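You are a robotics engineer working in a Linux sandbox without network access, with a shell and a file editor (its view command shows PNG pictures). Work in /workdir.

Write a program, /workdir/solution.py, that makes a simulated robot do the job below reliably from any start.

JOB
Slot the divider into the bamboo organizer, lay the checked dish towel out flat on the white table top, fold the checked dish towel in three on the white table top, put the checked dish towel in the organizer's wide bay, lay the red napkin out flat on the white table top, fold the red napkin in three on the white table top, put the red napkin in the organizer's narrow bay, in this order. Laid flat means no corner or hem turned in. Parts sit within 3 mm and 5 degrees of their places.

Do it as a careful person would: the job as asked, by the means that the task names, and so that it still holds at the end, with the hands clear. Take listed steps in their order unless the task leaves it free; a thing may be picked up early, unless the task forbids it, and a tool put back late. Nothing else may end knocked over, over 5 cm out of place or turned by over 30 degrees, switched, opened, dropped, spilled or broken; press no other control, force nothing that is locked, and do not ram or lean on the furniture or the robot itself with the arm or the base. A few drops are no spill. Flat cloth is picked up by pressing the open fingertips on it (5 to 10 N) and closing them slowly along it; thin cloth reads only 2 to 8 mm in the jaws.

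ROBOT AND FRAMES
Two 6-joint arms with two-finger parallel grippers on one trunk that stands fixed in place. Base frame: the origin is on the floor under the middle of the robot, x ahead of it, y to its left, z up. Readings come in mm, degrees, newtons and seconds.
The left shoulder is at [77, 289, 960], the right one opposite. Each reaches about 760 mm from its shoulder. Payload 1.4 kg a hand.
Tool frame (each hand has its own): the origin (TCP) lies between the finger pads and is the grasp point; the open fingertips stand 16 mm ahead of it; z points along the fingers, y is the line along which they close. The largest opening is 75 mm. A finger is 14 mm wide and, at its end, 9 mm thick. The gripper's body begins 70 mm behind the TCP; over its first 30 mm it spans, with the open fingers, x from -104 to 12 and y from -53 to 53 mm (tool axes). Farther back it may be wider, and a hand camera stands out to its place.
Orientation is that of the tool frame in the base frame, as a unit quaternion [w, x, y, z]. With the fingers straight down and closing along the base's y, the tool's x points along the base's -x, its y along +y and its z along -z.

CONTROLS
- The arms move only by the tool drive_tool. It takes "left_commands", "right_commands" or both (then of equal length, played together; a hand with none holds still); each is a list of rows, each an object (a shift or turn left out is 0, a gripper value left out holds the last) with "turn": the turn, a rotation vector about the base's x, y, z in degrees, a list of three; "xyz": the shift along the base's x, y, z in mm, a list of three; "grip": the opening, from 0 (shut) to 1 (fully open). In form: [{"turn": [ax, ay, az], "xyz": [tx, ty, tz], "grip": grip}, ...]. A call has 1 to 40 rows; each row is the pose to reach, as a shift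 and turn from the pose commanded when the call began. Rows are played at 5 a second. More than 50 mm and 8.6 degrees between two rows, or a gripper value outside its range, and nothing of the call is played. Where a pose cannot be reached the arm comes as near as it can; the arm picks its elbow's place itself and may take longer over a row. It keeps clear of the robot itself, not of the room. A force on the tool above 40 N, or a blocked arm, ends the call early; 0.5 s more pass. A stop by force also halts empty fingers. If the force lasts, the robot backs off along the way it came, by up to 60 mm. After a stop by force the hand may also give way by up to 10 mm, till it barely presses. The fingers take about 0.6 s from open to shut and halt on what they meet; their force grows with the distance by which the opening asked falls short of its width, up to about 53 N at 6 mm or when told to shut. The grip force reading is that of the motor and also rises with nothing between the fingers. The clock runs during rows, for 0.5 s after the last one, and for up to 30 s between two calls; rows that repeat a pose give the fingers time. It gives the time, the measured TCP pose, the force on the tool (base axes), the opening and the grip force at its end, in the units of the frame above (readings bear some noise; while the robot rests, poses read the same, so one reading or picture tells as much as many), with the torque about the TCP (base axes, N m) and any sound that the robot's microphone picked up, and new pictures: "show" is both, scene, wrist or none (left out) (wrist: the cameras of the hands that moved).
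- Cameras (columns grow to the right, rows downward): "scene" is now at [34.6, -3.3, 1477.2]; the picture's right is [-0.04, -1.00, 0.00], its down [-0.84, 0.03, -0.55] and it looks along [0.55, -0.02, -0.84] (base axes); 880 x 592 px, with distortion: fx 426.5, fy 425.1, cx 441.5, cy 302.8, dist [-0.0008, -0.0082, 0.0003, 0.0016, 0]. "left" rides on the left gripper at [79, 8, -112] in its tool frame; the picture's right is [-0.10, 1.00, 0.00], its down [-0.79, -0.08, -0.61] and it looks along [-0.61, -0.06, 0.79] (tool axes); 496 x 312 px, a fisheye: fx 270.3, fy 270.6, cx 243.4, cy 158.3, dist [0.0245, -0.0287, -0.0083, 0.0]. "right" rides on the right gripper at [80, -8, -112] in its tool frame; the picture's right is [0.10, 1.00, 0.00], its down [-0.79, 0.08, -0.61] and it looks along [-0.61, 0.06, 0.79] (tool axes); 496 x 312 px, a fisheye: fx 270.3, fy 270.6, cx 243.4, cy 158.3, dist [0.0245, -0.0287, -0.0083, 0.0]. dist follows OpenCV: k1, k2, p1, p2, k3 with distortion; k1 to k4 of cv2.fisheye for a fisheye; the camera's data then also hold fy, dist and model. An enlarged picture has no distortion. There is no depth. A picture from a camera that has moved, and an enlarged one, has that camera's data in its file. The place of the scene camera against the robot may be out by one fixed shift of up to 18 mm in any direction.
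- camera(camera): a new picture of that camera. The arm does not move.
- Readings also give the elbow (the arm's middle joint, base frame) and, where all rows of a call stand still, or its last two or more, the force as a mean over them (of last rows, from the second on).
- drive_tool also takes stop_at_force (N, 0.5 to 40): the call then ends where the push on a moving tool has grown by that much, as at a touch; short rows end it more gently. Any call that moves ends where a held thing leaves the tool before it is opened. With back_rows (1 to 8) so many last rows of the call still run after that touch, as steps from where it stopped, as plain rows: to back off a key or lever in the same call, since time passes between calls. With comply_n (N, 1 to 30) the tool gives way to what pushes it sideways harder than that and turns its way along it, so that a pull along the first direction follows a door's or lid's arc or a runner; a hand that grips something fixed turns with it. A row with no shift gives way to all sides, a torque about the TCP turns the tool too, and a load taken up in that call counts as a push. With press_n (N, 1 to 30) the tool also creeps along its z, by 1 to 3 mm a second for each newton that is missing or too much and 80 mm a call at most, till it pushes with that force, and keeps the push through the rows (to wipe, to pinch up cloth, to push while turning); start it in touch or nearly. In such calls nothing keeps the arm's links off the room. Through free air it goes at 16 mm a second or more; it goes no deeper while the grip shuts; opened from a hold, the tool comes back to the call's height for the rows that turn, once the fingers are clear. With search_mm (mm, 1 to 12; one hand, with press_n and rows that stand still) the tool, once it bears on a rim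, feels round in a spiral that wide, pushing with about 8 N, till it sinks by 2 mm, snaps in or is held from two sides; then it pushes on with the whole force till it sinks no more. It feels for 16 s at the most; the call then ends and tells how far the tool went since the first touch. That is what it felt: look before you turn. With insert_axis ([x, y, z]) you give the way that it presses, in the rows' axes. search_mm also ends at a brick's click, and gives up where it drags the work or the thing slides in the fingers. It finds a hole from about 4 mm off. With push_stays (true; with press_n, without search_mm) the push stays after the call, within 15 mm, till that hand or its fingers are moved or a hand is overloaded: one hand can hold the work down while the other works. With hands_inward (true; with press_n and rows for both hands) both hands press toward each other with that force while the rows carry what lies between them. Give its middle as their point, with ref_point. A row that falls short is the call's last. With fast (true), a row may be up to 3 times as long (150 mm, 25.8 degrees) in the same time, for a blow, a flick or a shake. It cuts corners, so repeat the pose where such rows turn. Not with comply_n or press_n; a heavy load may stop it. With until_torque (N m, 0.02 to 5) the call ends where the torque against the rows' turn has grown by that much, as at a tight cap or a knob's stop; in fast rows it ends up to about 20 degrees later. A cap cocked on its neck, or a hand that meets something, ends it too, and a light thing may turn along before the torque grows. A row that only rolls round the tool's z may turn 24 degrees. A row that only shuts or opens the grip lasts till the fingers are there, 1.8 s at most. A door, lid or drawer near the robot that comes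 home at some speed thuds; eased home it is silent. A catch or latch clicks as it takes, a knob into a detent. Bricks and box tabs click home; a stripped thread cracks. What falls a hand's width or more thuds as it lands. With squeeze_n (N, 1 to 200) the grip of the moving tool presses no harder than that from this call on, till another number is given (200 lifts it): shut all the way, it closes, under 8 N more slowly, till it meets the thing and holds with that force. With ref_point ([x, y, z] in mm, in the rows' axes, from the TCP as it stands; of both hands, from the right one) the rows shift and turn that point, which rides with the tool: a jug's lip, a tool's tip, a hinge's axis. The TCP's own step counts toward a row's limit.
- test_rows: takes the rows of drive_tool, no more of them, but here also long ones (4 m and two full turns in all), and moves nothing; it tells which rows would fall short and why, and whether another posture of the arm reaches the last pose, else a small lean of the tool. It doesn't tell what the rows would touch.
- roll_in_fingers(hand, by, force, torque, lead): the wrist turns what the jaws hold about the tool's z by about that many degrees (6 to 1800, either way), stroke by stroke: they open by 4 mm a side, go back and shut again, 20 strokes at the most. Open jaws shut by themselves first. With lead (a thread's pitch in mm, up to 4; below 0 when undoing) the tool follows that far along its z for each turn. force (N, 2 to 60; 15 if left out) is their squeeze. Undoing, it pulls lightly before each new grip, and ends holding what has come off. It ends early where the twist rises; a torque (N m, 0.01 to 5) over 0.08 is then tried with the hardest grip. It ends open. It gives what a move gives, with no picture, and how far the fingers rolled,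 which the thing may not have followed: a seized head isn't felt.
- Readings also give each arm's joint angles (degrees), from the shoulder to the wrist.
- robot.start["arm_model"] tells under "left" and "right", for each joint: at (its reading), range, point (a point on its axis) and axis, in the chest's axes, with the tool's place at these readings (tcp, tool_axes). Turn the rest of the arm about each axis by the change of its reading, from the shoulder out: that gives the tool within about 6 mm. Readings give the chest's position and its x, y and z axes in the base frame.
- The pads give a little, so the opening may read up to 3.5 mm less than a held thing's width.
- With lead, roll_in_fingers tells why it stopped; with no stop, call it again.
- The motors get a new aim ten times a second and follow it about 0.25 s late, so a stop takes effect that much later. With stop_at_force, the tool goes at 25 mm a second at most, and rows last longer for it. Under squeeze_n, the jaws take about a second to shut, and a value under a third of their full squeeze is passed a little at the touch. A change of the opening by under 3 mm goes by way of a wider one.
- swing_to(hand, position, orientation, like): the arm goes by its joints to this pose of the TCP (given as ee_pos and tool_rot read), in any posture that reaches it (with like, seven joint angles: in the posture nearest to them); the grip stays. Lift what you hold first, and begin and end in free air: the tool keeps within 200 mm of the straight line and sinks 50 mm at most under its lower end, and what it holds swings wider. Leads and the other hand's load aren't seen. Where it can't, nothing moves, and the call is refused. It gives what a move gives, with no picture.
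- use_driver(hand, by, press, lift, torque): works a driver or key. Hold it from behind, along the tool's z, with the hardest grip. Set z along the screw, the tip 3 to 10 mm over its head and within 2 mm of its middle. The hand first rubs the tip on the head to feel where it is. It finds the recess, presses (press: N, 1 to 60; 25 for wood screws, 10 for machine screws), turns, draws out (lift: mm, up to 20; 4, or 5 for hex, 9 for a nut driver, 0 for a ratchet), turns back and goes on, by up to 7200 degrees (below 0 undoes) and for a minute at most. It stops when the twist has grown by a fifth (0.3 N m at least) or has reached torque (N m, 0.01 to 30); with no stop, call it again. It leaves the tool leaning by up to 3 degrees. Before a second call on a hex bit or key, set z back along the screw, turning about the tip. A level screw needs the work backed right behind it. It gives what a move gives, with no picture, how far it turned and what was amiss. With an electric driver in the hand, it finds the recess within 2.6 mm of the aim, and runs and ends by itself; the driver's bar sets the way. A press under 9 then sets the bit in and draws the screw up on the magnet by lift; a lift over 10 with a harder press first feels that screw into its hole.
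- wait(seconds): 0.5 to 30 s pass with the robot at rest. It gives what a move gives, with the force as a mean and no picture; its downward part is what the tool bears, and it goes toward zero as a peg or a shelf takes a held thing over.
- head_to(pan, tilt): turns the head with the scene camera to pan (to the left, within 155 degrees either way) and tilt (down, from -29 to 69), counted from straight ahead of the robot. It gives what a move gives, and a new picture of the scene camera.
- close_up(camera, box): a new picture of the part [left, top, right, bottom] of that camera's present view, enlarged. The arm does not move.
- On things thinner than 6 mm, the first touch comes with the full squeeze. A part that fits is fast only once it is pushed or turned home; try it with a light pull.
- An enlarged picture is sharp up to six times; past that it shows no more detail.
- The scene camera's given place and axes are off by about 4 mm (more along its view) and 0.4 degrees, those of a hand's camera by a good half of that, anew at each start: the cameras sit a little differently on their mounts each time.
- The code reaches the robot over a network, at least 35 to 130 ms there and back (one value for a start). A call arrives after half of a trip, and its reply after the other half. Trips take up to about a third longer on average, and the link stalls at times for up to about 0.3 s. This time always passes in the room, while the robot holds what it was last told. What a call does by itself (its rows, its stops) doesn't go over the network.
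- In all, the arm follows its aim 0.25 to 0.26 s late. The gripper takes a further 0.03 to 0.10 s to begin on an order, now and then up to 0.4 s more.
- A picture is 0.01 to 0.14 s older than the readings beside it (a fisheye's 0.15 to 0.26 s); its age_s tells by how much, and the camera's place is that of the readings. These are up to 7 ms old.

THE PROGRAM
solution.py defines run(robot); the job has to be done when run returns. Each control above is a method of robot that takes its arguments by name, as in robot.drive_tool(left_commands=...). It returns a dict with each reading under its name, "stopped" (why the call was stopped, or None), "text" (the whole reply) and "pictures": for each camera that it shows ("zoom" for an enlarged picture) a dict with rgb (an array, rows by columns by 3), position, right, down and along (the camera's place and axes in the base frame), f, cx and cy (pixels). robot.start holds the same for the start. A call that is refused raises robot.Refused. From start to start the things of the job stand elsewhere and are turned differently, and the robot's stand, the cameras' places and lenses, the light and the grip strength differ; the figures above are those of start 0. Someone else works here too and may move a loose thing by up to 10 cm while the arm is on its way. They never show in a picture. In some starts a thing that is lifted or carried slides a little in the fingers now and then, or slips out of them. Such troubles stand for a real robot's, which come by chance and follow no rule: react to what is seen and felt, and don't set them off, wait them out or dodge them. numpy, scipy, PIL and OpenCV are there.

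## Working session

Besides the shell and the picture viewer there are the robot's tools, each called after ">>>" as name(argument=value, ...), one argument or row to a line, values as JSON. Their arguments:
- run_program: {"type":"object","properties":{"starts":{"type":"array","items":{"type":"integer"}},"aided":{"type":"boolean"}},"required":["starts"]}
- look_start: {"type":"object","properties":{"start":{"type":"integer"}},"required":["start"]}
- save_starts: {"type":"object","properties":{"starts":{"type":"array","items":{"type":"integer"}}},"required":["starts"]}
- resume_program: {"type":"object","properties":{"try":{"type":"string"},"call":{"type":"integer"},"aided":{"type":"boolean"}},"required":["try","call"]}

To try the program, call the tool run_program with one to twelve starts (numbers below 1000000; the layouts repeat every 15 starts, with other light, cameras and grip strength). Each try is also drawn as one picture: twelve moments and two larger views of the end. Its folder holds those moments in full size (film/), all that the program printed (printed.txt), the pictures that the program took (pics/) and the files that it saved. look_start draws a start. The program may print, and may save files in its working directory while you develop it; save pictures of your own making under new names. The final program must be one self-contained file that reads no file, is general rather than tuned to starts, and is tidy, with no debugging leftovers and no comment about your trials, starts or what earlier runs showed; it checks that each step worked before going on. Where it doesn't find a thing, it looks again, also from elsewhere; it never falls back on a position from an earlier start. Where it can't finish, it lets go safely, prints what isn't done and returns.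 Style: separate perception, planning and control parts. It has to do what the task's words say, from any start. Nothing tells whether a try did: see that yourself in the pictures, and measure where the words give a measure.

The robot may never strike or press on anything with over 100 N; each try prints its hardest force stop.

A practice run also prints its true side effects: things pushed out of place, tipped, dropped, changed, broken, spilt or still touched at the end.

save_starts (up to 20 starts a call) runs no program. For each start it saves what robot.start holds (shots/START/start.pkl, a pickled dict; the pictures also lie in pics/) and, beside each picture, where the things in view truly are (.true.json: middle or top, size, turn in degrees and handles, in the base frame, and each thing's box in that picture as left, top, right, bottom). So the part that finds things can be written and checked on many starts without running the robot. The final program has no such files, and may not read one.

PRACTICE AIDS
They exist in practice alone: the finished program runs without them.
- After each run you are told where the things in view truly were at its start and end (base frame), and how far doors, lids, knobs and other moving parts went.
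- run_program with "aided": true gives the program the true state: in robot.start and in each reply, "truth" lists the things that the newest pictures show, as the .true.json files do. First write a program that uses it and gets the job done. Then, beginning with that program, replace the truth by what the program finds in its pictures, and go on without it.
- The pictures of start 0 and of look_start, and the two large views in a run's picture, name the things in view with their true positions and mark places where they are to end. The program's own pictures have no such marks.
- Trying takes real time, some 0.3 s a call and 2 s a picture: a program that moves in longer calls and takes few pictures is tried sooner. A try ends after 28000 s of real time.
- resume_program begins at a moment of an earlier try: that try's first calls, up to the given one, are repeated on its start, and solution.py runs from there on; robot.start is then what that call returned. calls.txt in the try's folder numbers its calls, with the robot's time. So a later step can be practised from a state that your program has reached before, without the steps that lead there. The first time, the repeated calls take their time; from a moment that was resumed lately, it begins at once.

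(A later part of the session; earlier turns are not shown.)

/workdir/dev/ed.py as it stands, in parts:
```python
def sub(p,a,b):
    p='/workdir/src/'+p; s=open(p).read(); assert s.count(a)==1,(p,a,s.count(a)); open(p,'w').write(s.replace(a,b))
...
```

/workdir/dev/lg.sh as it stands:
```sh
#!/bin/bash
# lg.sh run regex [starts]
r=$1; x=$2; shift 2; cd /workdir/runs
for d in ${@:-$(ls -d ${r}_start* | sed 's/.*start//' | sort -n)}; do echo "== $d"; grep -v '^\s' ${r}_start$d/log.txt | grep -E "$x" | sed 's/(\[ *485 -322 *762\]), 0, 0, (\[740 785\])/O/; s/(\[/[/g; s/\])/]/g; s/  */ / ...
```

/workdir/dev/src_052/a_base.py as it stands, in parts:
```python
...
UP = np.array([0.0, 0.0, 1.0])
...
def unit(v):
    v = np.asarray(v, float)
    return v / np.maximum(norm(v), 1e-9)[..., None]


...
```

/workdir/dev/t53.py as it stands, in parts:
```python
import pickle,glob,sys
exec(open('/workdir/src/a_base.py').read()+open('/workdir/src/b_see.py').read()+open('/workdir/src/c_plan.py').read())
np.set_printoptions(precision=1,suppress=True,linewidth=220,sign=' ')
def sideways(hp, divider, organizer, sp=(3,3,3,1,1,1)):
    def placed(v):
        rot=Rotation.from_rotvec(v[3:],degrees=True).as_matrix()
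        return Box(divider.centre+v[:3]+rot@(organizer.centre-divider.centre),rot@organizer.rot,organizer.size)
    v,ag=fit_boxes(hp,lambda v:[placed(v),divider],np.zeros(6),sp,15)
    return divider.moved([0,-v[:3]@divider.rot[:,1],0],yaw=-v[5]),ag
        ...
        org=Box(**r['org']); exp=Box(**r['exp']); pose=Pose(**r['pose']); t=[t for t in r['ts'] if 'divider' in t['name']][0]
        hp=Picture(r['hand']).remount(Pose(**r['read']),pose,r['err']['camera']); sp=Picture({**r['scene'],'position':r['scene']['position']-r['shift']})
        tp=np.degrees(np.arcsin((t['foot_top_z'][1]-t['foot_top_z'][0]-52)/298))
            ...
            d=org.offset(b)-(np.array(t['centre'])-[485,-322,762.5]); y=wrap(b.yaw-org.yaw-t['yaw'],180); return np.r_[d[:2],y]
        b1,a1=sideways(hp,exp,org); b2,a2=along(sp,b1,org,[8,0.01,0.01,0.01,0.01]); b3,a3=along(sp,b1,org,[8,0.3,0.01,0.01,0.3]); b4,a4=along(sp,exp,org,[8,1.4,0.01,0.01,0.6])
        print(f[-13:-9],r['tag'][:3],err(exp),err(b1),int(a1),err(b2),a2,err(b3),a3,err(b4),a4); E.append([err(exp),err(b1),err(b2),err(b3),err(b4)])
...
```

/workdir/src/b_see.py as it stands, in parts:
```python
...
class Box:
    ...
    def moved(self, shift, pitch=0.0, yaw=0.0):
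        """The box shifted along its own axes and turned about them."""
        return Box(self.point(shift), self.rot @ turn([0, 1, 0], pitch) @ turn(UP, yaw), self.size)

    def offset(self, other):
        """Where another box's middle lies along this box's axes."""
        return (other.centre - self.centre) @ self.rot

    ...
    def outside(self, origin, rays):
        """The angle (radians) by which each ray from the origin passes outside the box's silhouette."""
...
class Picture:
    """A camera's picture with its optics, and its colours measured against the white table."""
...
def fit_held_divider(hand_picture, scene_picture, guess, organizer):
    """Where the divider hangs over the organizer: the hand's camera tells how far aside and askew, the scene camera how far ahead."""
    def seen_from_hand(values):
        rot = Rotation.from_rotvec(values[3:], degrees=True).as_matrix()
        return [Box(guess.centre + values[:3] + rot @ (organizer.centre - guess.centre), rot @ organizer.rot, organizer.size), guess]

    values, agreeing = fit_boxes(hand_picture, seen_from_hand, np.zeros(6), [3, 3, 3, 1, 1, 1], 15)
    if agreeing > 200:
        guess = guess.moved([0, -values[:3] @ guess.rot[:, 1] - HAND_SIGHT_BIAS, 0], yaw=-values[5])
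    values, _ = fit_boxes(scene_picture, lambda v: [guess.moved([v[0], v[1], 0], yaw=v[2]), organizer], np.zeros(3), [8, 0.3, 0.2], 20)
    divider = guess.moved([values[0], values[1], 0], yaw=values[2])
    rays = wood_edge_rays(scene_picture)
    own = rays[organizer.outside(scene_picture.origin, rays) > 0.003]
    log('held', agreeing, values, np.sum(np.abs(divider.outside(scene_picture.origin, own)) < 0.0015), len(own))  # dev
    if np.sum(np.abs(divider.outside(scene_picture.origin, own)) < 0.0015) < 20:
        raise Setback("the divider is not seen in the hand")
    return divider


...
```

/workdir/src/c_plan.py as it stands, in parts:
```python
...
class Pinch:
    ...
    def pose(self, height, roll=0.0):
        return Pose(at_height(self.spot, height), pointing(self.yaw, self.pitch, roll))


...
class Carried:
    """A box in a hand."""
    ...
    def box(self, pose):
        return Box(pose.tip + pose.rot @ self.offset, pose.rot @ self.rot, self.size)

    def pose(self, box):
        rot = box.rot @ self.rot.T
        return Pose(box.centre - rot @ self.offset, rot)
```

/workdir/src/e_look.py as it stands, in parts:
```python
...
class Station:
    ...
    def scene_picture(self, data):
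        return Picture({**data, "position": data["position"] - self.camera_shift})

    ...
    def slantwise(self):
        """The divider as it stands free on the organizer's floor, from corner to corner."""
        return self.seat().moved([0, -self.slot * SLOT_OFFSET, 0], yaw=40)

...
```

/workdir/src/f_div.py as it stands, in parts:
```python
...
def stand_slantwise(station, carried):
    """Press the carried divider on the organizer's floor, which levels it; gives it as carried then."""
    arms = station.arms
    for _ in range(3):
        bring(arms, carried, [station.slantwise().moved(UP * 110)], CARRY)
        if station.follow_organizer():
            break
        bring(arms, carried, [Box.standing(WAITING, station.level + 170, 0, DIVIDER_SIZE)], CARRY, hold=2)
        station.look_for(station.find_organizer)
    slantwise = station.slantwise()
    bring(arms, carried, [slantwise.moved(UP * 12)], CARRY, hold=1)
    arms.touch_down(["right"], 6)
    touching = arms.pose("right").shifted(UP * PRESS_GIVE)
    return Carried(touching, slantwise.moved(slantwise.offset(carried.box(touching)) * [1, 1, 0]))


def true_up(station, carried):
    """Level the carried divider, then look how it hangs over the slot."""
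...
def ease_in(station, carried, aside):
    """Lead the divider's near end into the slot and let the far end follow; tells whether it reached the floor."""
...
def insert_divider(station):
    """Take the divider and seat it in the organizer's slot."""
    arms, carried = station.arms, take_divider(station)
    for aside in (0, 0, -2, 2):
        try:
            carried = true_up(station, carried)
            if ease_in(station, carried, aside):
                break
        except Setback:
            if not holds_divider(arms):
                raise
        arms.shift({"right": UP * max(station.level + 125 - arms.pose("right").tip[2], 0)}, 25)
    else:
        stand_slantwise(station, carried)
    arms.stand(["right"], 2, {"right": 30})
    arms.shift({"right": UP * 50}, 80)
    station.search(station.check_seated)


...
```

>>> run_program(
  starts=[3005,3006,3007,3008,3001,3002,3003,3011],
  aided=true,
)

```text
start 3005: the program ran to its end; ended at 274 s after 192 calls; force stops 0; side effects: none; picture: runs/054_start3005/film.png
truly, at the start (base frame, mm): bamboo divider middle [650.0, 34.0, 772.0], turned -70.0 degrees; checked dish towel middle [470.0, 49.0, 759.0]; white table top top [635.0, -22.0, 740.0], turned 90.0 degrees; organizer's wide bay top [485.0, -261.0, 744.0], turned 0.0 degrees; red napkin middle [466.0, 353.0, 762.0]; organizer's narrow bay top [485.0, -407.0, 744.0], turned 0.0 degrees; bamboo organizer middle [485.0, -322.0, 762.0], turned 0.0 degrees; slotted rest middle [650.0, 34.0, 751.0], turned -70.0 degrees
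truly, at the end (base frame, mm): bamboo divider middle [483.0, -341.0, 771.0], turned 180.0 degrees; checked dish towel middle [470.0, 49.0, 759.0]; white table top top [635.0, -22.0, 740.0], turned 90.0 degrees; organizer's wide bay top [484.0, -257.0, 744.0], turned 0.0 degrees; red napkin middle [466.0, 353.0, 762.0]; organizer's narrow bay top [483.0, -403.0, 744.0], turned 0.0 degrees; bamboo organizer middle [484.0, -318.0, 762.0], turned 0.0 degrees

start 3006: the program ran to its end; ended at 358 s after 273 calls; force stops 0; side effects: none; picture: runs/054_start3006/film.png
truly, at the start (base frame, mm): bamboo divider middle [610.0, 18.0, 772.0], turned -91.0 degrees; checked dish towel middle [470.0, 49.0, 759.0]; white table top top [635.0, -22.0, 740.0], turned 90.0 degrees; organizer's wide bay top [485.0, -261.0, 744.0], turned 0.0 degrees; red napkin middle [466.0, 353.0, 762.0]; organizer's narrow bay top [485.0, -407.0, 744.0], turned 0.0 degrees; bamboo organizer middle [485.0, -322.0, 762.0], turned 0.0 degrees; slotted rest middle [610.0, 18.0, 751.0], turned -91.0 degrees
truly, at the end (base frame, mm): bamboo divider middle [516.0, -346.0, 771.0], turned -179.0 degrees; checked dish towel middle [470.0, 49.0, 759.0]; white table top top [635.0, -22.0, 740.0], turned 90.0 degrees; organizer's wide bay top [516.0, -262.0, 744.0], turned 0.0 degrees; red napkin middle [466.0, 353.0, 762.0]; organizer's narrow bay top [517.0, -408.0, 744.0], turned 0.0 degrees; bamboo organizer middle [516.0, -324.0, 762.0], turned 0.0 degrees

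start 3007: the program ran to its end; ended at 287 s after 217 calls; force stops 0; side effects: none; picture: runs/054_start3007/film.png
truly, at the start (base frame, mm): bamboo divider middle [704.0, -12.0, 772.0], turned -117.0 degrees; checked dish towel middle [470.0, 49.0, 759.0]; white table top top [635.0, -22.0, 740.0], turned 90.0 degrees; organizer's wide bay top [485.0, -261.0, 744.0], turned 0.0 degrees; red napkin middle [466.0, 353.0, 762.0]; organizer's narrow bay top [485.0, -407.0, 744.0], turned 0.0 degrees; bamboo organizer middle [485.0, -322.0, 762.0], turned 0.0 degrees
truly, at the end (base frame, mm): bamboo divider middle [481.0, -346.0, 771.0], turned 180.0 degrees; checked dish towel middle [470.0, 49.0, 759.0]; white table top top [635.0, -22.0, 740.0], turned 90.0 degrees; organizer's wide bay top [482.0, -261.0, 744.0], turned 0.0 degrees; red napkin middle [466.0, 353.0, 762.0]; organizer's narrow bay top [482.0, -407.0, 744.0], turned 0.0 degrees; bamboo organizer middle [482.0, -322.0, 762.0], turned 0.0 degrees

start 3008: the program ran to its end; ended at 272 s after 191 calls; force stops 0; side effects: none; picture: runs/054_start3008/film.png
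truly, at the start (base frame, mm): bamboo divider middle [615.0, 18.0, 772.0], turned -88.0 degrees; checked dish towel middle [470.0, 49.0, 759.0]; white table top top [635.0, -22.0, 740.0], turned 90.0 degrees; red napkin middle [466.0, 353.0, 762.0]; organizer's narrow bay top [485.0, -407.0, 744.0], turned 0.0 degrees; bamboo organizer middle [485.0, -322.0, 762.0], turned 0.0 degrees; slotted rest middle [615.0, 18.0, 751.0], turned -88.0 degrees
truly, at the end (base frame, mm): bamboo divider middle [480.0, -346.0, 771.0], turned -180.0 degrees; checked dish towel middle [470.0, 49.0, 759.0]; white table top top [635.0, -22.0, 740.0], turned 90.0 degrees; organizer's wide bay top [480.0, -261.0, 744.0], turned 0.0 degrees; red napkin middle [466.0, 353.0, 762.0]; organizer's narrow bay top [480.0, -407.0, 744.0], turned 0.0 degrees; bamboo organizer middle [480.0, -323.0, 762.0], turned 0.0 degrees

start 3001: the program ran to its end; ended at 272 s after 189 calls; force stops 0; side effects: none; picture: runs/054_start3001/film.png
truly, at the start (base frame, mm): bamboo divider middle [677.0, 41.0, 772.0], turned -92.0 degrees; checked dish towel middle [470.0, 50.0, 759.0]; white table top top [635.0, -22.0, 740.0], turned 90.0 degrees; organizer's wide bay top [485.0, -260.0, 744.0], turned 0.0 degrees; red napkin middle [466.0, 354.0, 762.0]; organizer's narrow bay top [485.0, -406.0, 744.0], turned 0.0 degrees; bamboo organizer middle [485.0, -322.0, 762.0], turned 0.0 degrees; slotted rest middle [677.0, 41.0, 751.0], turned -92.0 degrees
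truly, at the end (base frame, mm): bamboo divider middle [484.0, -347.0, 771.0], turned -180.0 degrees; checked dish towel middle [470.0, 50.0, 759.0]; white table top top [635.0, -22.0, 740.0], turned 90.0 degrees; organizer's wide bay top [484.0, -263.0, 744.0], turned 0.0 degrees; red napkin middle [466.0, 354.0, 762.0]; organizer's narrow bay top [485.0, -409.0, 744.0], turned 0.0 degrees; bamboo organizer middle [485.0, -325.0, 762.0], turned 0.0 degrees

start 3002: the program ran to its end; ended at 262 s after 194 calls; force stops 0; side effects: none; picture: runs/054_start3002/film.png
truly, at the start (base frame, mm): bamboo divider middle [674.0, 7.0, 772.0], turned -107.0 degrees; checked dish towel middle [470.0, 49.0, 759.0]; white table top top [635.0, -22.0, 740.0], turned 90.0 degrees; organizer's wide bay top [485.0, -261.0, 744.0], turned 0.0 degrees; red napkin middle [466.0, 353.0, 762.0]; organizer's narrow bay top [485.0, -407.0, 744.0], turned 0.0 degrees; bamboo organizer middle [485.0, -322.0, 762.0], turned 0.0 degrees; slotted rest middle [674.0, 7.0, 751.0], turned -107.0 degrees
truly, at the end (base frame, mm): bamboo divider middle [482.0, -344.0, 771.0], turned 180.0 degrees; checked dish towel middle [470.0, 49.0, 759.0]; white table top top [635.0, -22.0, 740.0], turned 90.0 degrees; organizer's wide bay top [483.0, -259.0, 744.0], turned 0.0 degrees; red napkin middle [466.0, 353.0, 762.0]; organizer's narrow bay top [482.0, -405.0, 744.0], turned 0.0 degrees; bamboo organizer middle [482.0, -321.0, 762.0], turned 0.0 degrees

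start 3003: the program ran to its end; ended at 240 s after 188 calls; force stops 0; side effects: none; picture: runs/054_start3003/film.png
truly, at the start (base frame, mm): bamboo divider middle [653.0, 2.0, 772.0], turned -86.0 degrees; checked dish towel middle [470.0, 50.0, 759.0]; white table top top [635.0, -22.0, 740.0], turned 90.0 degrees; organizer's wide bay top [485.0, -260.0, 744.0], turned 0.0 degrees; red napkin middle [466.0, 354.0, 762.0]; organizer's narrow bay top [485.0, -406.0, 744.0], turned 0.0 degrees; bamboo organizer middle [485.0, -322.0, 762.0], turned 0.0 degrees; slotted rest middle [653.0, 2.0, 751.0], turned -86.0 degrees
truly, at the end (base frame, mm): bamboo divider middle [482.0, -343.0, 771.0], turned 180.0 degrees; checked dish towel middle [470.0, 50.0, 759.0]; white table top top [635.0, -22.0, 740.0], turned 90.0 degrees; organizer's wide bay top [482.0, -259.0, 744.0], turned 0.0 degrees; red napkin middle [466.0, 354.0, 762.0]; organizer's narrow bay top [481.0, -405.0, 744.0], turned 0.0 degrees; bamboo organizer middle [482.0, -320.0, 762.0], turned 0.0 degrees

start 3011: the program ran to its end; ended at 252 s after 189 calls; force stops 0; side effects: none; picture: runs/054_start3011/film.png
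truly, at the start (base frame, mm): bamboo divider middle [722.0, -64.0, 772.0], turned -88.0 degrees; checked dish towel middle [470.0, 49.0, 759.0]; white table top top [635.0, -22.0, 740.0], turned 90.0 degrees; organizer's wide bay top [485.0, -261.0, 744.0], turned 0.0 degrees; red napkin middle [466.0, 353.0, 762.0]; organizer's narrow bay top [485.0, -407.0, 744.0], turned 0.0 degrees; bamboo organizer middle [485.0, -322.0, 762.0], turned 0.0 degrees
truly, at the end (base frame, mm): bamboo divider middle [482.0, -344.0, 771.0], turned 180.0 degrees; checked dish towel middle [470.0, 49.0, 759.0]; white table top top [635.0, -22.0, 740.0], turned 90.0 degrees; organizer's wide bay top [482.0, -260.0, 744.0], turned 0.0 degrees; red napkin middle [466.0, 353.0, 762.0]; organizer's narrow bay top [482.0, -406.0, 744.0], turned 0.0 degrees; bamboo organizer middle [482.0, -321.0, 762.0], turned 0.0 degrees
```

```bash
cd /workdir; W=130 dev/lg.sh 054 'SETBACK|pressed|!|\] hover \('
```

```text
== 3001
[74 t=100] hover ([ 488, -344, 829], -180, 4, [793, 865]) ([ 485, -322, 762], 0, 0, [740, 785]) [ 0.5 -0.4 0.2] 7.3
[76 t=105] pressed 6 [-2.1 0.9 -0.5]
[109 t=153] hover ([ 488, -346, 831], -180, 4, [794, 868]) ([ 485, -323, 762], 0, 0, [740, 785]) [-1.1 -0.5 0. ] 8.1
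[112 t=160] pressed 6 [-1.2 0.7 -3. ]
[144 t=205] hover ([ 488, -346, 829], -180, 4, [792, 866]) ([ 485, -323, 762], 0, 0, [740, 785]) [-0.7 -0.7 -1.1] 8.0
[147 t=212] pressed 6 [-2.6 0.5 -1.4]
[179 t=258] hover ([ 487, -347, 830], -180, 4, [793, 866]) ([ 485, -324, 762], 0, 0, [740, 785]) [0. 0.6 0.5] 7.7
[182 t=264] pressed 6 [-2.1 0.7 -2.1]
== 3002
[77 t=101] hover ([ 485, -344, 831], -179, 5, [792, 870]) ([ 485, -322, 762], 0, 0, [740, 785]) [ 0.4 0.5 -0.1] 7.6
[80 t=108] pressed 6 [ 0.9 -0.1 -1.5]
[113 t=151] hover ([ 486, -343, 830], -180, 5, [792, 869]) ([ 484, -321, 762], 0, 0, [740, 785]) [0.4 0.4 1.1] 7.8
[116 t=158] pressed 6 [-0.7 0.6 -1.4]
[149 t=202] hover ([ 484, -342, 830], -180, 5, [792, 869]) ([ 483, -321, 762], 0, 0, [740, 785]) [-0.7 0.1 0.1] 7.7
[152 t=208] pressed 6 [ 0.3 0.4 -2.1]
[184 t=250] hover ([ 483, -342, 830], -180, 5, [792, 869]) ([ 483, -321, 762], 0, 0, [740, 785]) [ 0.4 -0.7 -0.6] 7.8
[187 t=256] pressed 6 [-0.4 0.5 -1.7]
== 3003
[74 t=98] hover ([ 487, -343, 830], 180, 4, [793, 867]) ([ 485, -322, 762], 0, 0, [740, 785]) [-0.4 0.7 1.3] 7.4
[76 t=103] pressed 6 [-1.7 0.4 -1.3]
[109 t=142] hover ([ 486, -342, 830], -180, 5, [792, 867]) ([ 485, -321, 762], 0, 0, [740, 785]) [0.8 1.1 0.4] 7.7
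[112 t=149] pressed 6 [-0.7 -0.3 -1.8]
[144 t=186] hover ([ 486, -343, 831], 179, 4, [793, 869]) ([ 483, -321, 762], 0, 0, [740, 785]) [-0.9 -0.4 -0.8] 7.1
[146 t=190] pressed 6 [-1.1 0.9 -1.5]
[178 t=228] hover ([ 484, -342, 830], 180, 5, [792, 868]) ([ 483, -320, 762], 0, 0, [740, 785]) [0.4 1.2 0.2] 7.3
[181 t=234] pressed 6 [ 0.2 0.3 -1.2]
== 3005
[77 t=108] hover ([ 489, -343, 828], 180, 5, [790, 867]) ([ 485, -322, 762], 0, 0, [740, 785]) [ 0.9 -0.3 0.3] 7.8
[79 t=113] pressed 6 [-1.5 0.7 -3.1]
[112 t=159] hover ([ 487, -343, 828], 180, 5, [789, 867]) ([ 485, -321, 762], 0, 0, [740, 785]) [0.5 0.4 0.1] 7.6
[114 t=164] pressed 6 [-0.4 1.1 -1.8]
[149 t=215] hover ([ 487, -342, 825], 180, 3, [790, 860]) ([ 485, -320, 762], 0, 0, [740, 785]) [-0.2 1.1 0.4] 7.7
[151 t=220] pressed 6 [-0.7 1.1 -0.8]
[183 t=263] hover ([ 486, -340, 828], 180, 5, [789, 867]) ([ 484, -318, 762], 0, 0, [740, 785]) [-0.1 -0.1 0.5] 7.7
[185 t=268] pressed 6 [-0.1 0.3 -2. ]
== 3006
[76 t=99] hover ([ 487, -344, 831], -180, 5, [791, 870]) ([ 485, -322, 762], 0, 0, [740, 785]) [-1.4 -0.8 -0.2] 7.3
[79 t=105] pressed 6 [-0.4 -0.2 -1.2]
[111 t=144] hover ([ 484, -344, 830], -179, 5, [791, 868]) ([ 484, -321, 762], 0, 0, [740, 785]) [-1.4 1.2 0.3] 7.5
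[113 t=149] pressed 6 [ 3.3 0.7 16.1]
[130 t=170] hover ([ 484, -346, 831], -179, 5, [792, 870]) ([ 484, -321, 762], 0, 0, [740, 785]) [-0.8 -0.4 0.6] 7.5
[132 t=176] pressed 6 [ 9.6 -1.3 21.7]
[150 t=198] hover ([ 486, -350, 829], -178, 5, [791, 867]) ([ 488, -322, 762], 0, 0, [740, 785]) [0.3 0.2 0.7] 7.5
[152 t=203] pressed 6 [10.3 0.1 22. ]
[170 t=226] hover ([ 491, -349, 829], -176, 5, [790, 868]) ([ 492, -322, 762], 0, 0, [740, 785]) [-0.4 0.5 0.8] 7.5
[174 t=234] pressed 6 [ 4.2 -0.4 23.3]
[190 t=254] SETBACK the divider is not seen in the slot
[194 t=256] SETBACK the divider is not seen in the slot
[198 t=259] SETBACK the divider is not seen in the slot
[202 t=261] SETBACK the divider is not seen in the slot
[228 t=295] hover ([ 520, -346, 830], -180, 5, [791, 869]) ([ 519, -325, 762], 0, 0, [740, 785]) [-0.3 0.1 0.4] 7.5
[231 t=302] pressed 6 [-1. -0.6 -1.4]
[263 t=345] hover ([ 518, -346, 831], -179, 5, [791, 870]) ([ 518, -324, 762], 0, 0, [740, 785]) [0.6 0.4 0.2] 7.7
[266 t=351] pressed 6 [-0.6 1.1 -2. ]
== 3007
[75 t=95] hover ([ 487, -345, 831], -180, 4, [794, 868]) ([ 485, -322, 762], 0, 0, [740, 785]) [-0.1 -0.4 -0.3] 7.4
[77 t=100] pressed 6 [-1.6 -0.2 0.8]
[79 t=101] pressed 10 [-1.1 -0. -1.6]
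[109 t=141] SETBACK the divider is not seen in the hand
[124 t=159] hover ([ 486, -344, 830], -180, 4, [793, 868]) ([ 484, -322, 762], 0, 0, [740, 785]) [ 0.8 -1.1 -0.8] 7.6
[127 t=166] pressed 6 [-1.4 -0.5 -1.4]
[157 t=206] SETBACK the divider is not seen in the hand
[172 t=224] hover ([ 484, -345, 831], -180, 4, [794, 868]) ([ 484, -322, 762], 0, 0, [740, 785]) [ 0.4 -0.9 -0.1] 7.7
[175 t=230] pressed 6 [-0.2 -0.3 -1.6]
[207 t=274] hover ([ 483, -345, 832], 180, 4, [794, 869]) ([ 483, -322, 762], 0, 0, [740, 785]) [ 0.1 -0.4 -0.2] 7.7
[210 t=280] pressed 6 [-0.6 -0.2 -1.1]
== 3008
[74 t=103] hover ([ 486, -345, 832], -180, 5, [793, 870]) ([ 485, -322, 762], 0, 0, [740, 785]) [ 0.5 -0.3 0.9] 7.6
[77 t=110] pressed 6 [-2. -0. -2.]
[109 t=151] hover ([ 484, -345, 832], -179, 5, [793, 870]) ([ 484, -322, 762], 0, 0, [740, 785]) [-0.2 0.2 0.4] 7.4
[112 t=158] pressed 6 [-0.3 -0.1 -1.9]
[145 t=204] hover ([ 482, -345, 830], -180, 5, [792, 868]) ([ 482, -322, 762], 0, 0, [740, 785]) [-0.5 -0.4 0.3] 7.9
[148 t=211] pressed 6 [-1.1 -0.1 -4. ]
[180 t=257] hover ([ 482, -344, 830], -179, 5, [792, 868]) ([ 481, -323, 762], 0, 0, [740, 785]) [ 0.9 0.7 -0.3] 7.8
[184 t=265] pressed 6 [-0.7 -0. -3.3]
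== 3011
[77 t=105] hover ([ 488, -345, 828], -179, 4, [791, 865]) ([ 485, -322, 762], 0, 0, [740, 785]) [ 0. -0.4 -0.1] 7.6
[79 t=110] pressed 6 [-1.1 0.6 -1.9]
[111 t=152] hover ([ 485, -344, 829], -179, 4, [792, 866]) ([ 484, -322, 762], 0, 0, [740, 785]) [-0.2 0.2 1.5] 7.7
[113 t=157] pressed 6 [-1.6 -0.2 -1.6]
[146 t=197] hover ([ 486, -345, 828], -180, 4, [791, 865]) ([ 484, -321, 762], 0, 0, [740, 785]) [-0.7 0. -0.8] 7.2
[148 t=202] pressed 6 [-1.4 0.6 -1.4]
[180 t=240] hover ([ 485, -343, 830], -180, 4, [794, 867]) ([ 483, -321, 762], 0, 0, [740, 785]) [-0.2 0.2 0.3] 7.2
[182 t=246] pressed 6 [-1. -0.4 -1.6]
```

```bash
cd /workdir && W=170 dev/lg.sh 054 'organizer|held|trued|hover|down|press|SETB|seated' 3006 | sed -n '6,70p'; W=170 dev/lg.sh 054 'held|trued|SETB' 3007;  W=170 dev/lg.sh 054 'held' | awk '{print $4,$(NF-1),$NF}' | tr '\n' ';'
```

```text
[51 t=62] organizer [ 485. -322.] -0.1 953.75
[65 t=84] organizer [ 485. -322.2] -0.1 633.16
[74 t=96] held 377.29 [-8.3 -0.2 -0.1] 42 42
[74 t=96] trued [-8.2 2.6 0.1] -0.9
[75 t=99] hover [ 0.8 0.4 -0.5]
[76 t=99] hover ([ 487, -344, 831], -180, 5, [791, 870]) ([ 485, -322, 762], 0, 0, [740, 785]) [-1.4 -0.8 -0.2] 7.3
[77 t=102] down [4.4 0.1 1.9]
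[79 t=105] pressed 6 [-0.4 -0.2 -1.2]
[80 t=105] press ([ 484, -345, 771], -180, 0, [745, 797]) ([ 484, -322, 762], 0, 0, [740, 785]) [-1.9 0.1 8.1] 7.3
[85 t=111] organizer [ 484. -322.2] -0.05 939.82
[86 t=111] seated [-1.3 -0.5 -0. ] 414.91 276.85
[88 t=111] organizer [ 484. -322.2] -0.05 937.28
[88 t=111] in organizer [-6.3 -0.7 -0. ] 0.04 407.28
[100 t=130] organizer [ 484. -321.1] -0.15 682.92
[109 t=141] held 356.78 [7.4 0.2 0.2] 49 49
[109 t=141] trued [7.5 1.8 0.2] -0.47
[110 t=144] hover [ 0.3 -0.9 -1. ]
[111 t=144] hover ([ 484, -344, 830], -179, 5, [791, 868]) ([ 484, -321, 762], 0, 0, [740, 785]) [-1.4 1.2 0.3] 7.5
[112 t=147] down [8.7 0.8 6.3]
[113 t=149] pressed 6 [ 3.3 0.7 16.1]
[114 t=149] press ([ 488, -342, 791], -179, 8, [745, 838]) ([ 484, -321, 762], 0, 0, [740, 785]) [-4.2 1.2 6.4] 7.5
[118 t=155] organizer [ 483.8 -321.4] -0.1 678.91
[128 t=168] held 361.68 [0. 0. 0.] 49 49
[128 t=168] trued [0.1 2.2 0.1] -0.48
[129 t=170] hover [ 1. -0.4 0. ]
[130 t=170] hover ([ 484, -346, 831], -179, 5, [792, 870]) ([ 484, -321, 762], 0, 0, [740, 785]) [-0.8 -0.4 0.6] 7.5
[131 t=174] down [15.1 -1.2 10.9]
[132 t=176] pressed 6 [ 9.6 -1.3 21.7]
[133 t=176] press ([ 488, -347, 791], -179, 8, [744, 837]) ([ 488, -322, 762], 0, 0, [740, 785]) [-2.1 1.1 6.2] 7.5
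[137 t=182] organizer [ 487.7 -321.8] 0.01 660.89
[148 t=196] held 343.57 [-0. -0.1 -0. ] 46 48
[148 t=196] trued [-0. 3.1 0.1] -0.64
[149 t=198] hover [-0.6 -0.1 -2. ]
[150 t=198] hover ([ 486, -350, 829], -178, 5, [791, 867]) ([ 488, -322, 762], 0, 0, [740, 785]) [0.3 0.2 0.7] 7.5
[151 t=202] down [15.8 0.2 11.6]
[152 t=203] pressed 6 [10.3 0.1 22. ]
[153 t=203] press ([ 492, -351, 791], -177, 8, [744, 838]) ([ 492, -322, 762], 0, 0, [740, 785]) [-1.1 -0.7 5.1] 7.5
[157 t=209] organizer [ 491.8 -322.2] 0.14 673.95
[168 t=223] held 323.41 [-0.1 -0.1 -0. ] 40 48
[168 t=223] trued [0. 2.4 0.1] -0.69
[169 t=226] hover [ 0.8 -0.6 -1.9]
[170 t=226] hover ([ 491, -349, 829], -176, 5, [790, 868]) ([ 492, -322, 762], 0, 0, [740, 785]) [-0.4 0.5 0.8] 7.5
[171 t=230] down [33.3 -1.6 25.1]
[174 t=234] pressed 6 [ 4.2 -0.4 23.3]
[175 t=234] press ([ 489, -350, 793], -176, 9, [744, 842]) ([ 519, -325, 762], 0, 0, [740, 785]) [-0.3 0.7 8. ] 7.5
[179 t=240] organizer [ 518.8 -324.9] 0.35 663.6
[189 t=254] organizer [ 518.9 -324.7] 0.37 943.73
[190 t=254] seated [-1. 1.4 -0. ] 31.99 50.35
[190 t=254] SETBACK the divider is not seen in the slot
[193 t=256] organizer [ 521.7 -326.5] 0.38 770.29
[194 t=256] seated [-7.8 0.6 -0. ] 69.41 105.15
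[194 t=256] SETBACK the divider is not seen in the slot
[197 t=259] organizer [ 516.3 -323.9] 0.38 1325.89
[198 t=259] seated [-3.7 0. 0. ] 17.33 21.93
[198 t=259] SETBACK the divider is not seen in the slot
[201 t=261] organizer [ 520.6 -324.6] 0.4 960.23
[202 t=261] seated [-3.3 0.4 0. ] 29.13 85.96
[202 t=261] SETBACK the divider is not seen in the slot
[205 t=263] organizer [ 518.9 -324.6] 0.36 960.4
[205 t=263] in organizer [ 5.6 24.6 0.1] 41.59 299.2
[217 t=281] organizer [ 518.9 -324.8] 0.37 687.88
[226 t=292] held 359.16 [-5.2 -0.3 -0.3] 44 44
[226 t=292] trued [-5.1 2.1 0.1] -0.76
[227 t=295] hover [-0.4 -0.1 -1.2]
[228 t=295] hover ([ 520, -346, 830], -180, 5, [791, 869]) ([ 519, -325, 762], 0, 0, [740, 785]) [-0.3 0.1 0.4] 7.5
== 3007
[73 t=92] held 381.75 [3.3 0.3 0.2] 53 53
[73 t=92] trued [ 3.4 -1. 0.1] 0.83
[109 t=141] held 350.7 [6.6 0.2 0.1] 15 48
[109 t=141] SETBACK the divider is not seen in the hand
[122 t=157] held 366.05 [4.5 0.2 0.2] 53 53
[122 t=157] trued [ 4.5 -1.1 0.1] 0.93
[157 t=206] held 329.25 [5.1 0.1 0.1] 12 44
[157 t=206] SETBACK the divider is not seen in the hand
[170 t=221] held 368.28 [5.1 0.3 0.2] 51 54
[170 t=221] trued [ 5.2 -1.1 0.1] 1.01
[205 t=271] held 368.67 [6.9 0.3 0.2] 55 55
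[205 t=271] trued [ 7. -0.7 0.1] 1.12
 == 3001;353.03 56 56;353.98 52 53;354.89 55 55;360.11 44 52; == 3002;391.38 48 48;360.38 51 51;370.11 53 53;355.49 52 52; == 3003;354.42 48 48;360.33 52 52;355.29 53 53;353.09 48 48; == 3005;323.71 37 44;336.4 49 49;333.01 51 51;347.47 48 48; == 3006;377.29 42 42;356.78 49 49;361.68 49 49;343.57 46 48;323.41 40 48;359.16 44 44;358.78 55 55; == 3007;381.75 53 53;350.7 15 48;366.05 53 53;329.25 12 44;368.28 51 54;368.67 55 55; == 3008;347.46 46 46;349.49 52 52;332.32 55 55;349.8 54 54; == 3011;344.52 48 105;327.16 47 105;335.96 42 104;335.61 45 102;
```

```bash
cd /workdir && python3 - <<'E'
s=open('dev/t53.py').read()
s=s.replace("        hp=Picture(","        n=pose.rot[:,1]*np.sign(pose.rot[:,1]@exp.rot[:,1]); ax=unit(exp.rot[:,0]-n*(n@exp.rot[:,0])); exp=Box(exp.centre-n*(n@(exp.centre-pose.tip)),np.c_[ax,n,np.cross(ax,n)],exp.size)\n        hp=Picture(")
s=s.replace("b1,a1=sideways(hp,exp,org);","b1,a1=sideways(hp,exp,org); b1=b1.moved([0,-1.2,0]);")
open('dev/t53.py','w').write(s)
E
python3 dev/t53.py | awk 'NR%2==0 || NR>32'
```

```text
3001 til [-8.5  0.6 -0.4] [-8.5  0.9 -0.1] 347 [-2.4  0.9 -0.1] 50 [-1.2  0.7 -0.5] 56 [-1.  -0.1 -0.2] 56
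3001 til [-8.1  0.7  0.1] [-8.1  0.9  0.3] 344 [-2.3  0.9  0.3] 46 [-1.   0.7 -0.1] 55 [-0.8 -0.2  0.2] 55
3004 til [ 1.5  0.1 -0.4] [ 1.5 -0.3 -0.4] 356 [-0.6 -0.3 -0.4] 51 [ 0.1 -0.4 -0.6] 51 [ 0.2 -0.6 -0.6] 51
3004 til [ 1.   0.1 -0.1] [ 1.  -0.2 -0.2] 354 [-0.7 -0.2 -0.2] 48 [-0.8 -0.2 -0.1] 48 [-0.9 -0.2 -0.1] 48
3005 til [ 2.8 -1.   0.6] [ 2.8  0.4  0.2] 344 [-0.9  0.5  0.2] 37 [ 0.   0.3 -0.1] 44 [ 0.1 -1.1  0.4] 44
3005 til [ 4.  -1.6  0.3] [ 4.   0.5  0. ] 344 [-0.2  0.6  0. ] 38 [ 1.2  0.4 -0.4] 44 [ 1.2 -1.3  0.3] 44
3006 til [10.3 -3.4  0.2] [10.3  0.3 -0.4] 378 [-0.8  0.4 -0.4] 15 [ 2.1  0.1 -1.1] 43 [ 2.2 -3.   0.1] 43
3006 til [10.9 -3.9  0.4] [10.8  0.4 -0.2] 382 [-0.2  0.4 -0.2] 17 [ 2.3  0.1 -0.7] 43 [ 2.3 -3.1  0.5] 43
3007 til [-4.  -0.6 -1.1] [-4.  -0.7 -0.5] 372 [ 1.4 -0.6 -0.5] 51 [-0.4 -0.5 -0.1] 54 [-0.4  0.6 -0.6] 54
3007 til [-4.  -0.4 -1.3] [-4.  -0.8 -0.7] 376 [ 1.6 -0.8 -0.7] 27 [-0.7 -0.5 -0.3] 54 [-0.8  0.9 -0.8] 54
3008 til [ 5.5 -1.7 -1.5] [ 5.5  0.1 -0.8] 356 [ 1.8  0.1 -0.8] 43 [ 0.9  0.2 -0.6] 46 [ 0.9  0.3 -0.6] 46
3008 til [ 5.2 -1.8 -1.2] [ 5.3  0.1 -0.6] 351 [ 1.3  0.1 -0.6] 45 [ 0.4  0.2 -0.4] 46 [ 0.5  0.2 -0.4] 46
3009 til [-0.2 -0.5  0.4] [-0.2 -0.3  0.2] 372 [ 0.2 -0.3  0.2] 51 [-0.4 -0.2  0.3] 51 [-0.6 -0.5  0.5] 51
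3009 til [ 0.5 -0.8  0.4] [ 0.5 -0.4  0.1] 368 [ 0.8 -0.5  0.1] 52 [ 0.3 -0.4  0.2] 52 [ 0.1 -0.8  0.4] 52
3010 til [ 0.8 -0.5 -0.1] [ 0.8 -0.5 -0.3] 381 [-0.1 -0.5 -0.3] 45 [-1.6 -0.3 -0.1] 48 [-1.8 -0.3 -0. ] 48
3010 til [ 0.6 -1.4 -0.4] [ 0.6 -0.4 -0.5] 379 [ 0.4 -0.4 -0.4] 45 [-1.6 -0.2 -0.1] 48 [-1.9 -0.2  0. ] 48
[[ 1.06 -0.36 -0.21  5.23  1.41  0.66]
 [ 1.06  0.07 -0.25  5.21  0.55  0.36]
 [-0.24  0.09 -0.25  1.32  0.54  0.36]
 [-0.25  0.06 -0.28  0.99  0.41  0.44]
 [-0.26 -0.34 -0.12  1.07  1.12  0.48]]
```

```bash
cd /workdir && python3 - <<'E'
exec(open('dev/ed.py').read())
sub('f_div.py','''    return Carried(touching, slantwise.moved(slantwise.offset(carried.box(touching)) * [1, 1, 0]))
''','''    box = carried.box(touching)
    return Carried(touching, box.moved(UP * (slantwise.centre - box.centre), pitch=np.degrees(np.arcsin(box.rot[2, 0]))))
''')
sub('f_div.py','''            carried = true_up(station, carried)
            if ease_in(station, carried, aside):''','''            if ease_in(station, true_up(station, carried), aside):''')
sub('b_see.py','''    if np.sum(np.abs(divider.outside(scene_picture.origin, own)) < 0.0015) < 20:''','''    if np.sum(np.abs(divider.outside(scene_picture.origin, own)) < 0.0025) < 20:''')
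sub('b_see.py','''np.zeros(3), [8, 0.3, 0.2], 20)''','''np.zeros(3), [8, 0.3, 0.25], 25)''')
E
grep -n "def fit_divider" -A8 src/b_see.py; grep -n "measure_divider\|fit_divider(" src/*.py; sed -n '/^class TopView/,/^def wood_edge_rays/p' src/b_see.py;  sed -n '/^@dataclass\nclass Corner/,/^def match_views/p' src/b_see.py
```

```text
275:def fit_divider(picture, guess, gate):
276-    """The upright divider near a guess, also against wood; gives its box and the length of outline that agrees."""
277-    def boxes_for(values):
278-        return [guess.moved(values[:3], *values[3:])]
279-
280-    values, agreeing = fit_boxes(picture, boxes_for, np.zeros(5), [8, 1.0, 0.2, 0.1, 0.4], gate, against_wood=True)
281-    return boxes_for(values)[0], agreeing
282-
283-
src/b_see.py:275:def fit_divider(picture, guess, gate):
src/e_look.py:120:        divider, agreeing = max((fit_divider(picture, guess, 8) for guess in guesses + [self.slantwise()]), key=lambda fit: fit[1])
src/e_look.py:136:    def measure_divider(self, guess, gate):
src/e_look.py:138:        return fit_divider(self.close_up(guess.corners(), 15 + gate // 2), guess, gate)
src/e_look.py:159:        seen, agreeing = fit_divider(picture, seat, 8)
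src/e_look.py:160:        raised = max(fit_divider(picture, seat.moved(UP * RIM / 2, pitch), 8)[1] for pitch in (-7.5, 7.5))
src/f_div.py:51:    seen, agreeing = station.measure_divider(divider, 6)
class TopView:
    """A picture redrawn as seen from above on a level plane: rows run along x, columns along y."""

    def __init__(self, picture, low, high, level, step=1.0):
        self.low, self.step = np.floor(np.asarray(low, float)[:2]), step
        xs, ys = (np.arange(self.low[i], high[i], step) for i in (0, 1))
        self.points = np.dstack(np.meshgrid(xs, ys, indexing="ij") + (np.full((len(xs), len(ys)), level),))
        pixels = picture.project(self.points)
        layers = [picture.sample(layer, pixels) for layer in (picture.warm, picture.red, picture.light)]
        self.seen = np.isfinite(layers[0])
        self.warm, self.red, self.light = (np.nan_to_num(layer).astype(np.float32) for layer in layers)
        self.wood = (self.warm > 0.45) & (self.red < 0.62 * self.warm) & (self.light > -1.9)

    def disc(self, radius):
        size = 2 * int(round(radius / self.step)) + 1
        return cv2.getStructuringElement(cv2.MORPH_ELLIPSE, (size, size))

    def morph(self, mask, operation, radius):
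        pad = int(radius / self.step) + 2
        done = cv2.morphologyEx(np.pad(mask, pad).astype(np.uint8), operation, self.disc(radius))
        return done[pad:-pad, pad:-pad] > 0

    def outlines(self, mask, least_area):
        """Counter-clockwise outlines of the mask's patches, the largest first."""
        found = cv2.findContours(mask.astype(np.uint8), cv2.RETR_EXTERNAL, cv2.CHAIN_APPROX_NONE)[0]
        lines = [self.low + self.step * contour[:, 0, ::-1] for contour in found]
        lines = [line if area(line) > 0 else line[::-1] for line in lines if abs(area(line)) >= least_area]
        return sorted(lines, key=area, reverse=True)

    def dye(self, cloth):
        """From 0 to 1, how strongly each cell shows the cloth's colour."""
        return np.clip(-self.warm / 0.6 if cloth.checked else (self.red - 0.55 * np.clip(self.warm, 0, 0.9)) / 0.5, 0, 1)

    def cloth_mask(self, cloth):
        dye = self.dye(cloth)
        if not cloth.checked:
            return self.morph(self.morph(dye > 0.5, cv2.MORPH_CLOSE, 4 + self.step), cv2.MORPH_OPEN, 1)
        blue = self.morph((dye > 0.75) & (self.light < -0.5), cv2.MORPH_OPEN, 1)
        hem_line = cv2.morphologyEx(self.light + self.warm, cv2.MORPH_BLACKHAT, self.disc(2)) > 0.2
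        hem_line &= ~self.morph(self.morph(self.warm > 0.35, cv2.MORPH_OPEN, 2), cv2.MORPH_DILATE, 9)
        tinged = (hem_line | ((dye > 0.22) & (self.light < -0.2))) & self.morph(blue, cv2.MORPH_DILATE, 23)
        return self.morph(self.morph(tinged, cv2.MORPH_CLOSE, 13), cv2.MORPH_OPEN, 1)


def area(line):
    return 0.5 * np.sum(line[:, 0] * np.roll(line[:, 1], -1) - line[:, 1] * np.roll(line[:, 0], -1))


def least_rectangle(points):
    """Centre, side lengths (the longer first) and bearing of the longer side."""
    centre, sides, angle = cv2.minAreaRect(np.asarray(points, np.float32))
    return np.array(centre), np.sort(sides)[::-1], wrap(angle + (0 if sides[0] >= sides[1] else 90), 180)


def robust_fit(misses, guess, spread, scales, firm=lambda values: [], start=None):
    """The values near `guess` that make most of `misses(values)` and all of `firm(values)` small."""
    guess = np.asarray(guess, float)
    values = guess if start is None else start
    for scale in scales:
        def cost(trial):
            miss = misses(trial) / scale
            return np.r_[0.5 * np.sign(miss) * np.sqrt(np.log1p(miss ** 2)), (trial - guess) / spread, firm(trial)]
        values = optimize.least_squares(cost, values, x_scale=spread, xtol=1e-4, ftol=1e-4, max_nfev=30).x
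    return values


def wood_patches(view, eye, least_radius, apart_from=None):
    """Centre, sides and bearing of each wooden patch that lies wholly in the view, the largest first."""
    wood = ndimage.binary_fill_holes(view.wood)
    if apart_from:
        wood &= apart_from.outside(eye, unit(view.points.reshape(-1, 3) - eye)).reshape(wood.shape) > 0.006
    lines = view.outlines(view.morph(wood, cv2.MORPH_OPEN, least_radius), 3000)
    patches = [least_rectangle(line) for line in lines if line[:, 1].max() < view.points[0, -1, 1] - view.step]
    return [(centre - 0.03 * (centre - eye[:2]), sides, yaw) for centre, sides, yaw in patches]


def wood_edge_rays(picture):
```

```bash
cd /workdir && sed -n '/^class Corner/,/^def match_views/p' src/b_see.py; sed -n '/^def wood_patches/,/^def wood_edge/p' src/b_see.py; ls runs/052_start3005/pics | tail -5; ls runs/053_start3003/pics | tail -3
```

```text
class Corner:
    point: np.ndarray
    outward: np.ndarray
    flaw: float


def resampled(line):
    """A closed outline, lightly smoothed, with a point every mm."""
    line = ndimage.gaussian_filter1d(line.astype(float), 1.0, axis=0, mode="wrap")
    run = np.r_[0, np.cumsum(norm(np.roll(line, -1, 0) - line))]
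    marks = np.arange(0, run[-1], 1.0)
    return np.c_[tuple(np.interp(marks, run, np.r_[line[:, i], line[0, i]]) for i in (0, 1))]


def find_corners(line, reach=30):
    """Places where two straight stretches of the outline meet at about a right angle."""
    before, after = unit(np.roll(line, 20, 0) - line), unit(np.roll(line, -20, 0) - line)
    convex = after[:, 0] * before[:, 1] - after[:, 1] * before[:, 0] > 0
    bend = np.where(convex, 180 - np.degrees(np.arccos(np.clip(np.sum(before * after, 1), -1, 1))), 0)
    corners = []
    for i in np.nonzero((bend > 45) & (bend == ndimage.maximum_filter1d(bend, 31, mode="wrap")))[0]:
        middles, edges, wobble = [], [], 0.0
        for way in (-1, 1):
            stretch = line[(i + way * np.arange(5, reach)) % len(line)]
            middles.append(stretch.mean(0))
            along = np.linalg.svd(stretch - middles[-1], full_matrices=False)[2][0]
            edges.append(along * np.sign(along @ (stretch[-1] - stretch[0])))
            wobble += np.std((stretch - middles[-1]) @ leftward(along))
        angle = np.degrees(np.arccos(np.clip(edges[0] @ edges[1], -1, 1)))
        if not 40 < angle < 135:
            continue
        point = middles[0] + edges[0] * np.linalg.solve(np.c_[edges[0], -edges[1]], middles[1] - middles[0])[0]
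        blunt = norm(line - point).min()
        flaw = abs(angle - 90) / 12 + wobble / 1.2 + max(blunt - 2, 0) / 2.5
        corners.append(Corner(point if blunt < 5 else line[i], -unit(edges[0] + edges[1]), flaw))
    return corners


@dataclass
class Sheet:
    """A rectangle on the table: `depth` long away from the robot (`ahead`), `span` long to the left (`across`)."""
    centre: np.ndarray
    yaw: float
    depth: float
    span: float

    SIGNS = ((-1, -1), (1, -1), (1, 1), (-1, 1))

    @classmethod
    def along(cls, line):
        """The rectangle that an outline follows for the most part."""
        centre, _, yaw = least_rectangle(line)
        yaw = wrap(yaw, 90)
        for _ in range(3):
            axes = np.array([heading(yaw), heading(yaw + 90)])
            local = (line - centre) @ axes.T
            half = np.percentile(np.abs(local), 90, axis=0)
            offsets, slopes, weights = np.zeros((2, 2)), [], []
            for axis, (end, sign) in product((0, 1), enumerate((-1, 1))):
                side = local[(sign * local[:, axis] > 0) & (np.abs(local[:, 1 - axis]) < 0.75 * half[1 - axis])]
                slope, offsets[axis, end] = np.polyfit(side[:, 1 - axis], side[:, axis], 1) if len(side) > 9 else (0, 0)
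                slopes.append(slope if axis else -slope)
                weights.append(half[1 - axis] ** 2)
            centre = centre + offsets.mean(1) @ axes
            yaw += np.degrees(np.average(slopes, weights=weights))
        return cls(centre, yaw, *(offsets[:, 1] - offsets[:, 0]))

    @property
    def ahead(self):
        return heading(self.yaw)

    @property
    def across(self):
        return heading(self.yaw + 90)

    def point(self, ahead, across):
        return self.centre + ahead * self.ahead + across * self.across

    def corners(self):
        return np.array([self.point(ahead * self.depth / 2, across * self.span / 2) for ahead, across in self.SIGNS])

    def beyond(self, points):
        """How far each point lies outside the rectangle; negative inside."""
        local = (points - self.centre) @ np.c_[self.ahead, self.across]
        return (np.abs(local) - [self.depth / 2, self.span / 2]).max(-1)


def signed_depth(line, point):
    """How far inside a closed line a point lies; negative outside."""
    return cv2.pointPolygonTest(np.asarray(line, np.float32), tuple(map(float, point[:2])), True)


class Sighting:
    """A cloth as the scene camera sees it."""

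    def __init__(self, cloth, view, line):
        self.cloth, self.view = cloth, view
        self.line = resampled(line)
        self.cover = area(self.line) / (cloth.length * cloth.width)
        self.middle = self.line.mean(0)
        self.sheet = Sheet.along(self.line)
        self.corners = find_corners(self.line)

    def depth(self, point):
        return signed_depth(self.line, point)

    def inset(self, point, inward, depth):
        """The place on the line through `point` that lies this deep inside the outline."""
        places = point + np.arange(-25.0, 45.0)[:, None] * inward
        return next((place for place in places if self.depth(place) >= depth), point + depth * inward)

    def corner_toward(self, way):
        """The corner that best stands for the cloth's own corner in this direction; else the outline's tip there."""
        tip = self.line[np.argmax(self.line @ way)]
        choice = [corner for corner in self.corners if corner.outward @ way > 0.35] + [Corner(tip, way, 5.0)]
        return max(choice, key=lambda corner: corner.point @ way + 40 * corner.outward @ way - 25 * corner.flaw)

    def turned(self):
        """By how much a fairly spread cloth is turned from lying with its long hems across."""
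        sheet = self.sheet
        lengthwise = self.cloth.length > self.cloth.width and sheet.depth > sheet.span + 40
        return (sheet.yaw - lengthwise * np.copysign(90, sheet.yaw)) * (self.cover > 0.5)

    def own_corners(self):
        """The cloth's four corners, in the sheet's order; None where one is missing or blunt."""
        sharp = [corner.point for corner in self.corners if corner.flaw < 3.5]
        found = [min(sharp, key=lambda point: norm(point - place), default=np.zeros(2)) for place in self.sheet.corners()]
        return np.array(found) if norm(found - self.sheet.corners()).max() < 25 else None

    def slack(self):
        """By how many mm the cloth falls short of lying flat: a hump, a pleat or a turned hem shortens it."""
        corners = self.own_corners()
        if corners is None:
            return np.inf
        sizes = np.array([self.cloth.width, self.cloth.length])
        short = np.r_[np.tile(sizes, 2) - norm(np.roll(corners, -1, 0) - corners), sizes - [self.sheet.depth, self.sheet.span]]
        return max(short.max(), max(abs(signed_depth(corners, point)) for point in self.line[::3]) - 2)

    def fold_error(self):
        """By how many mm the outline differs from that of the cloth folded in three."""
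        strip = Sheet(self.sheet.centre, self.sheet.yaw, self.cloth.width + 4, self.cloth.length / 3 + 2)
        return max(abs(self.sheet.span - strip.span), abs(self.sheet.depth - strip.depth), strip.beyond(self.line).max())


def misplacement(sighting, bay):
    """The shift that takes a strip off the walls of its bay, which the camera sees over the near one; None if it lies well."""
    local = (sighting.line - bay.centre) @ np.c_[bay.ahead, bay.across]
    (near, right), (far, left) = np.percentile(local, [2, 98], axis=0)
    half, shift = sighting.cloth.width / 2, np.zeros(2)
    if far > bay.depth / 2 + 4 and near > 26 - bay.depth / 2:
        shift[0] = 20 - bay.depth / 2 - near
    elif near < 20 - bay.depth / 2 and far < 2 * half - bay.depth / 2 - 6:
        shift[0] = half - far
    if left > bay.span / 2 + 4 or right < -bay.span / 2 - 16:
        shift[1] = -(left + right) / 2
    log('in bay', near + bay.depth / 2, bay.depth / 2 - far, bay.span / 2 - left, right + bay.span / 2, shift)  # dev
    return shift[0] * bay.ahead + shift[1] * bay.across if shift.any() else None


def hidden_by_fingers(points, origin, pose, opening):
    """Which points the hand's own fingers hide from its camera."""
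    eye, local = (origin - pose.tip) @ pose.rot, (points - pose.tip) @ pose.rot
    share = (eye[0] - 4) / np.maximum(eye[0] - local[..., 0], 1e-3)
    crossing = eye + (local - eye) * share[..., None]
    height, aside = -crossing[..., 2], np.abs(crossing[..., 1])
    return (height > 55) | ((height > -4) & (aside < opening / 2 + 9 + 0.6 * height))


def match_views(sighting, picture, pose, opening, level, reach=18):
def wood_patches(view, eye, least_radius, apart_from=None):
    """Centre, sides and bearing of each wooden patch that lies wholly in the view, the largest first."""
    wood = ndimage.binary_fill_holes(view.wood)
    if apart_from:
        wood &= apart_from.outside(eye, unit(view.points.reshape(-1, 3) - eye)).reshape(wood.shape) > 0.006
    lines = view.outlines(view.morph(wood, cv2.MORPH_OPEN, least_radius), 3000)
    patches = [least_rectangle(line) for line in lines if line[:, 1].max() < view.points[0, -1, 1] - view.step]
    return [(centre - 0.03 * (centre - eye[:2]), sides, yaw) for centre, sides, yaw in patches]


def wood_edge_rays(picture):
135_scene.png
136_scene.json
136_scene.png
137_zoom.json
137_zoom.png
074_scene.png
075_zoom.json
075_zoom.png
```

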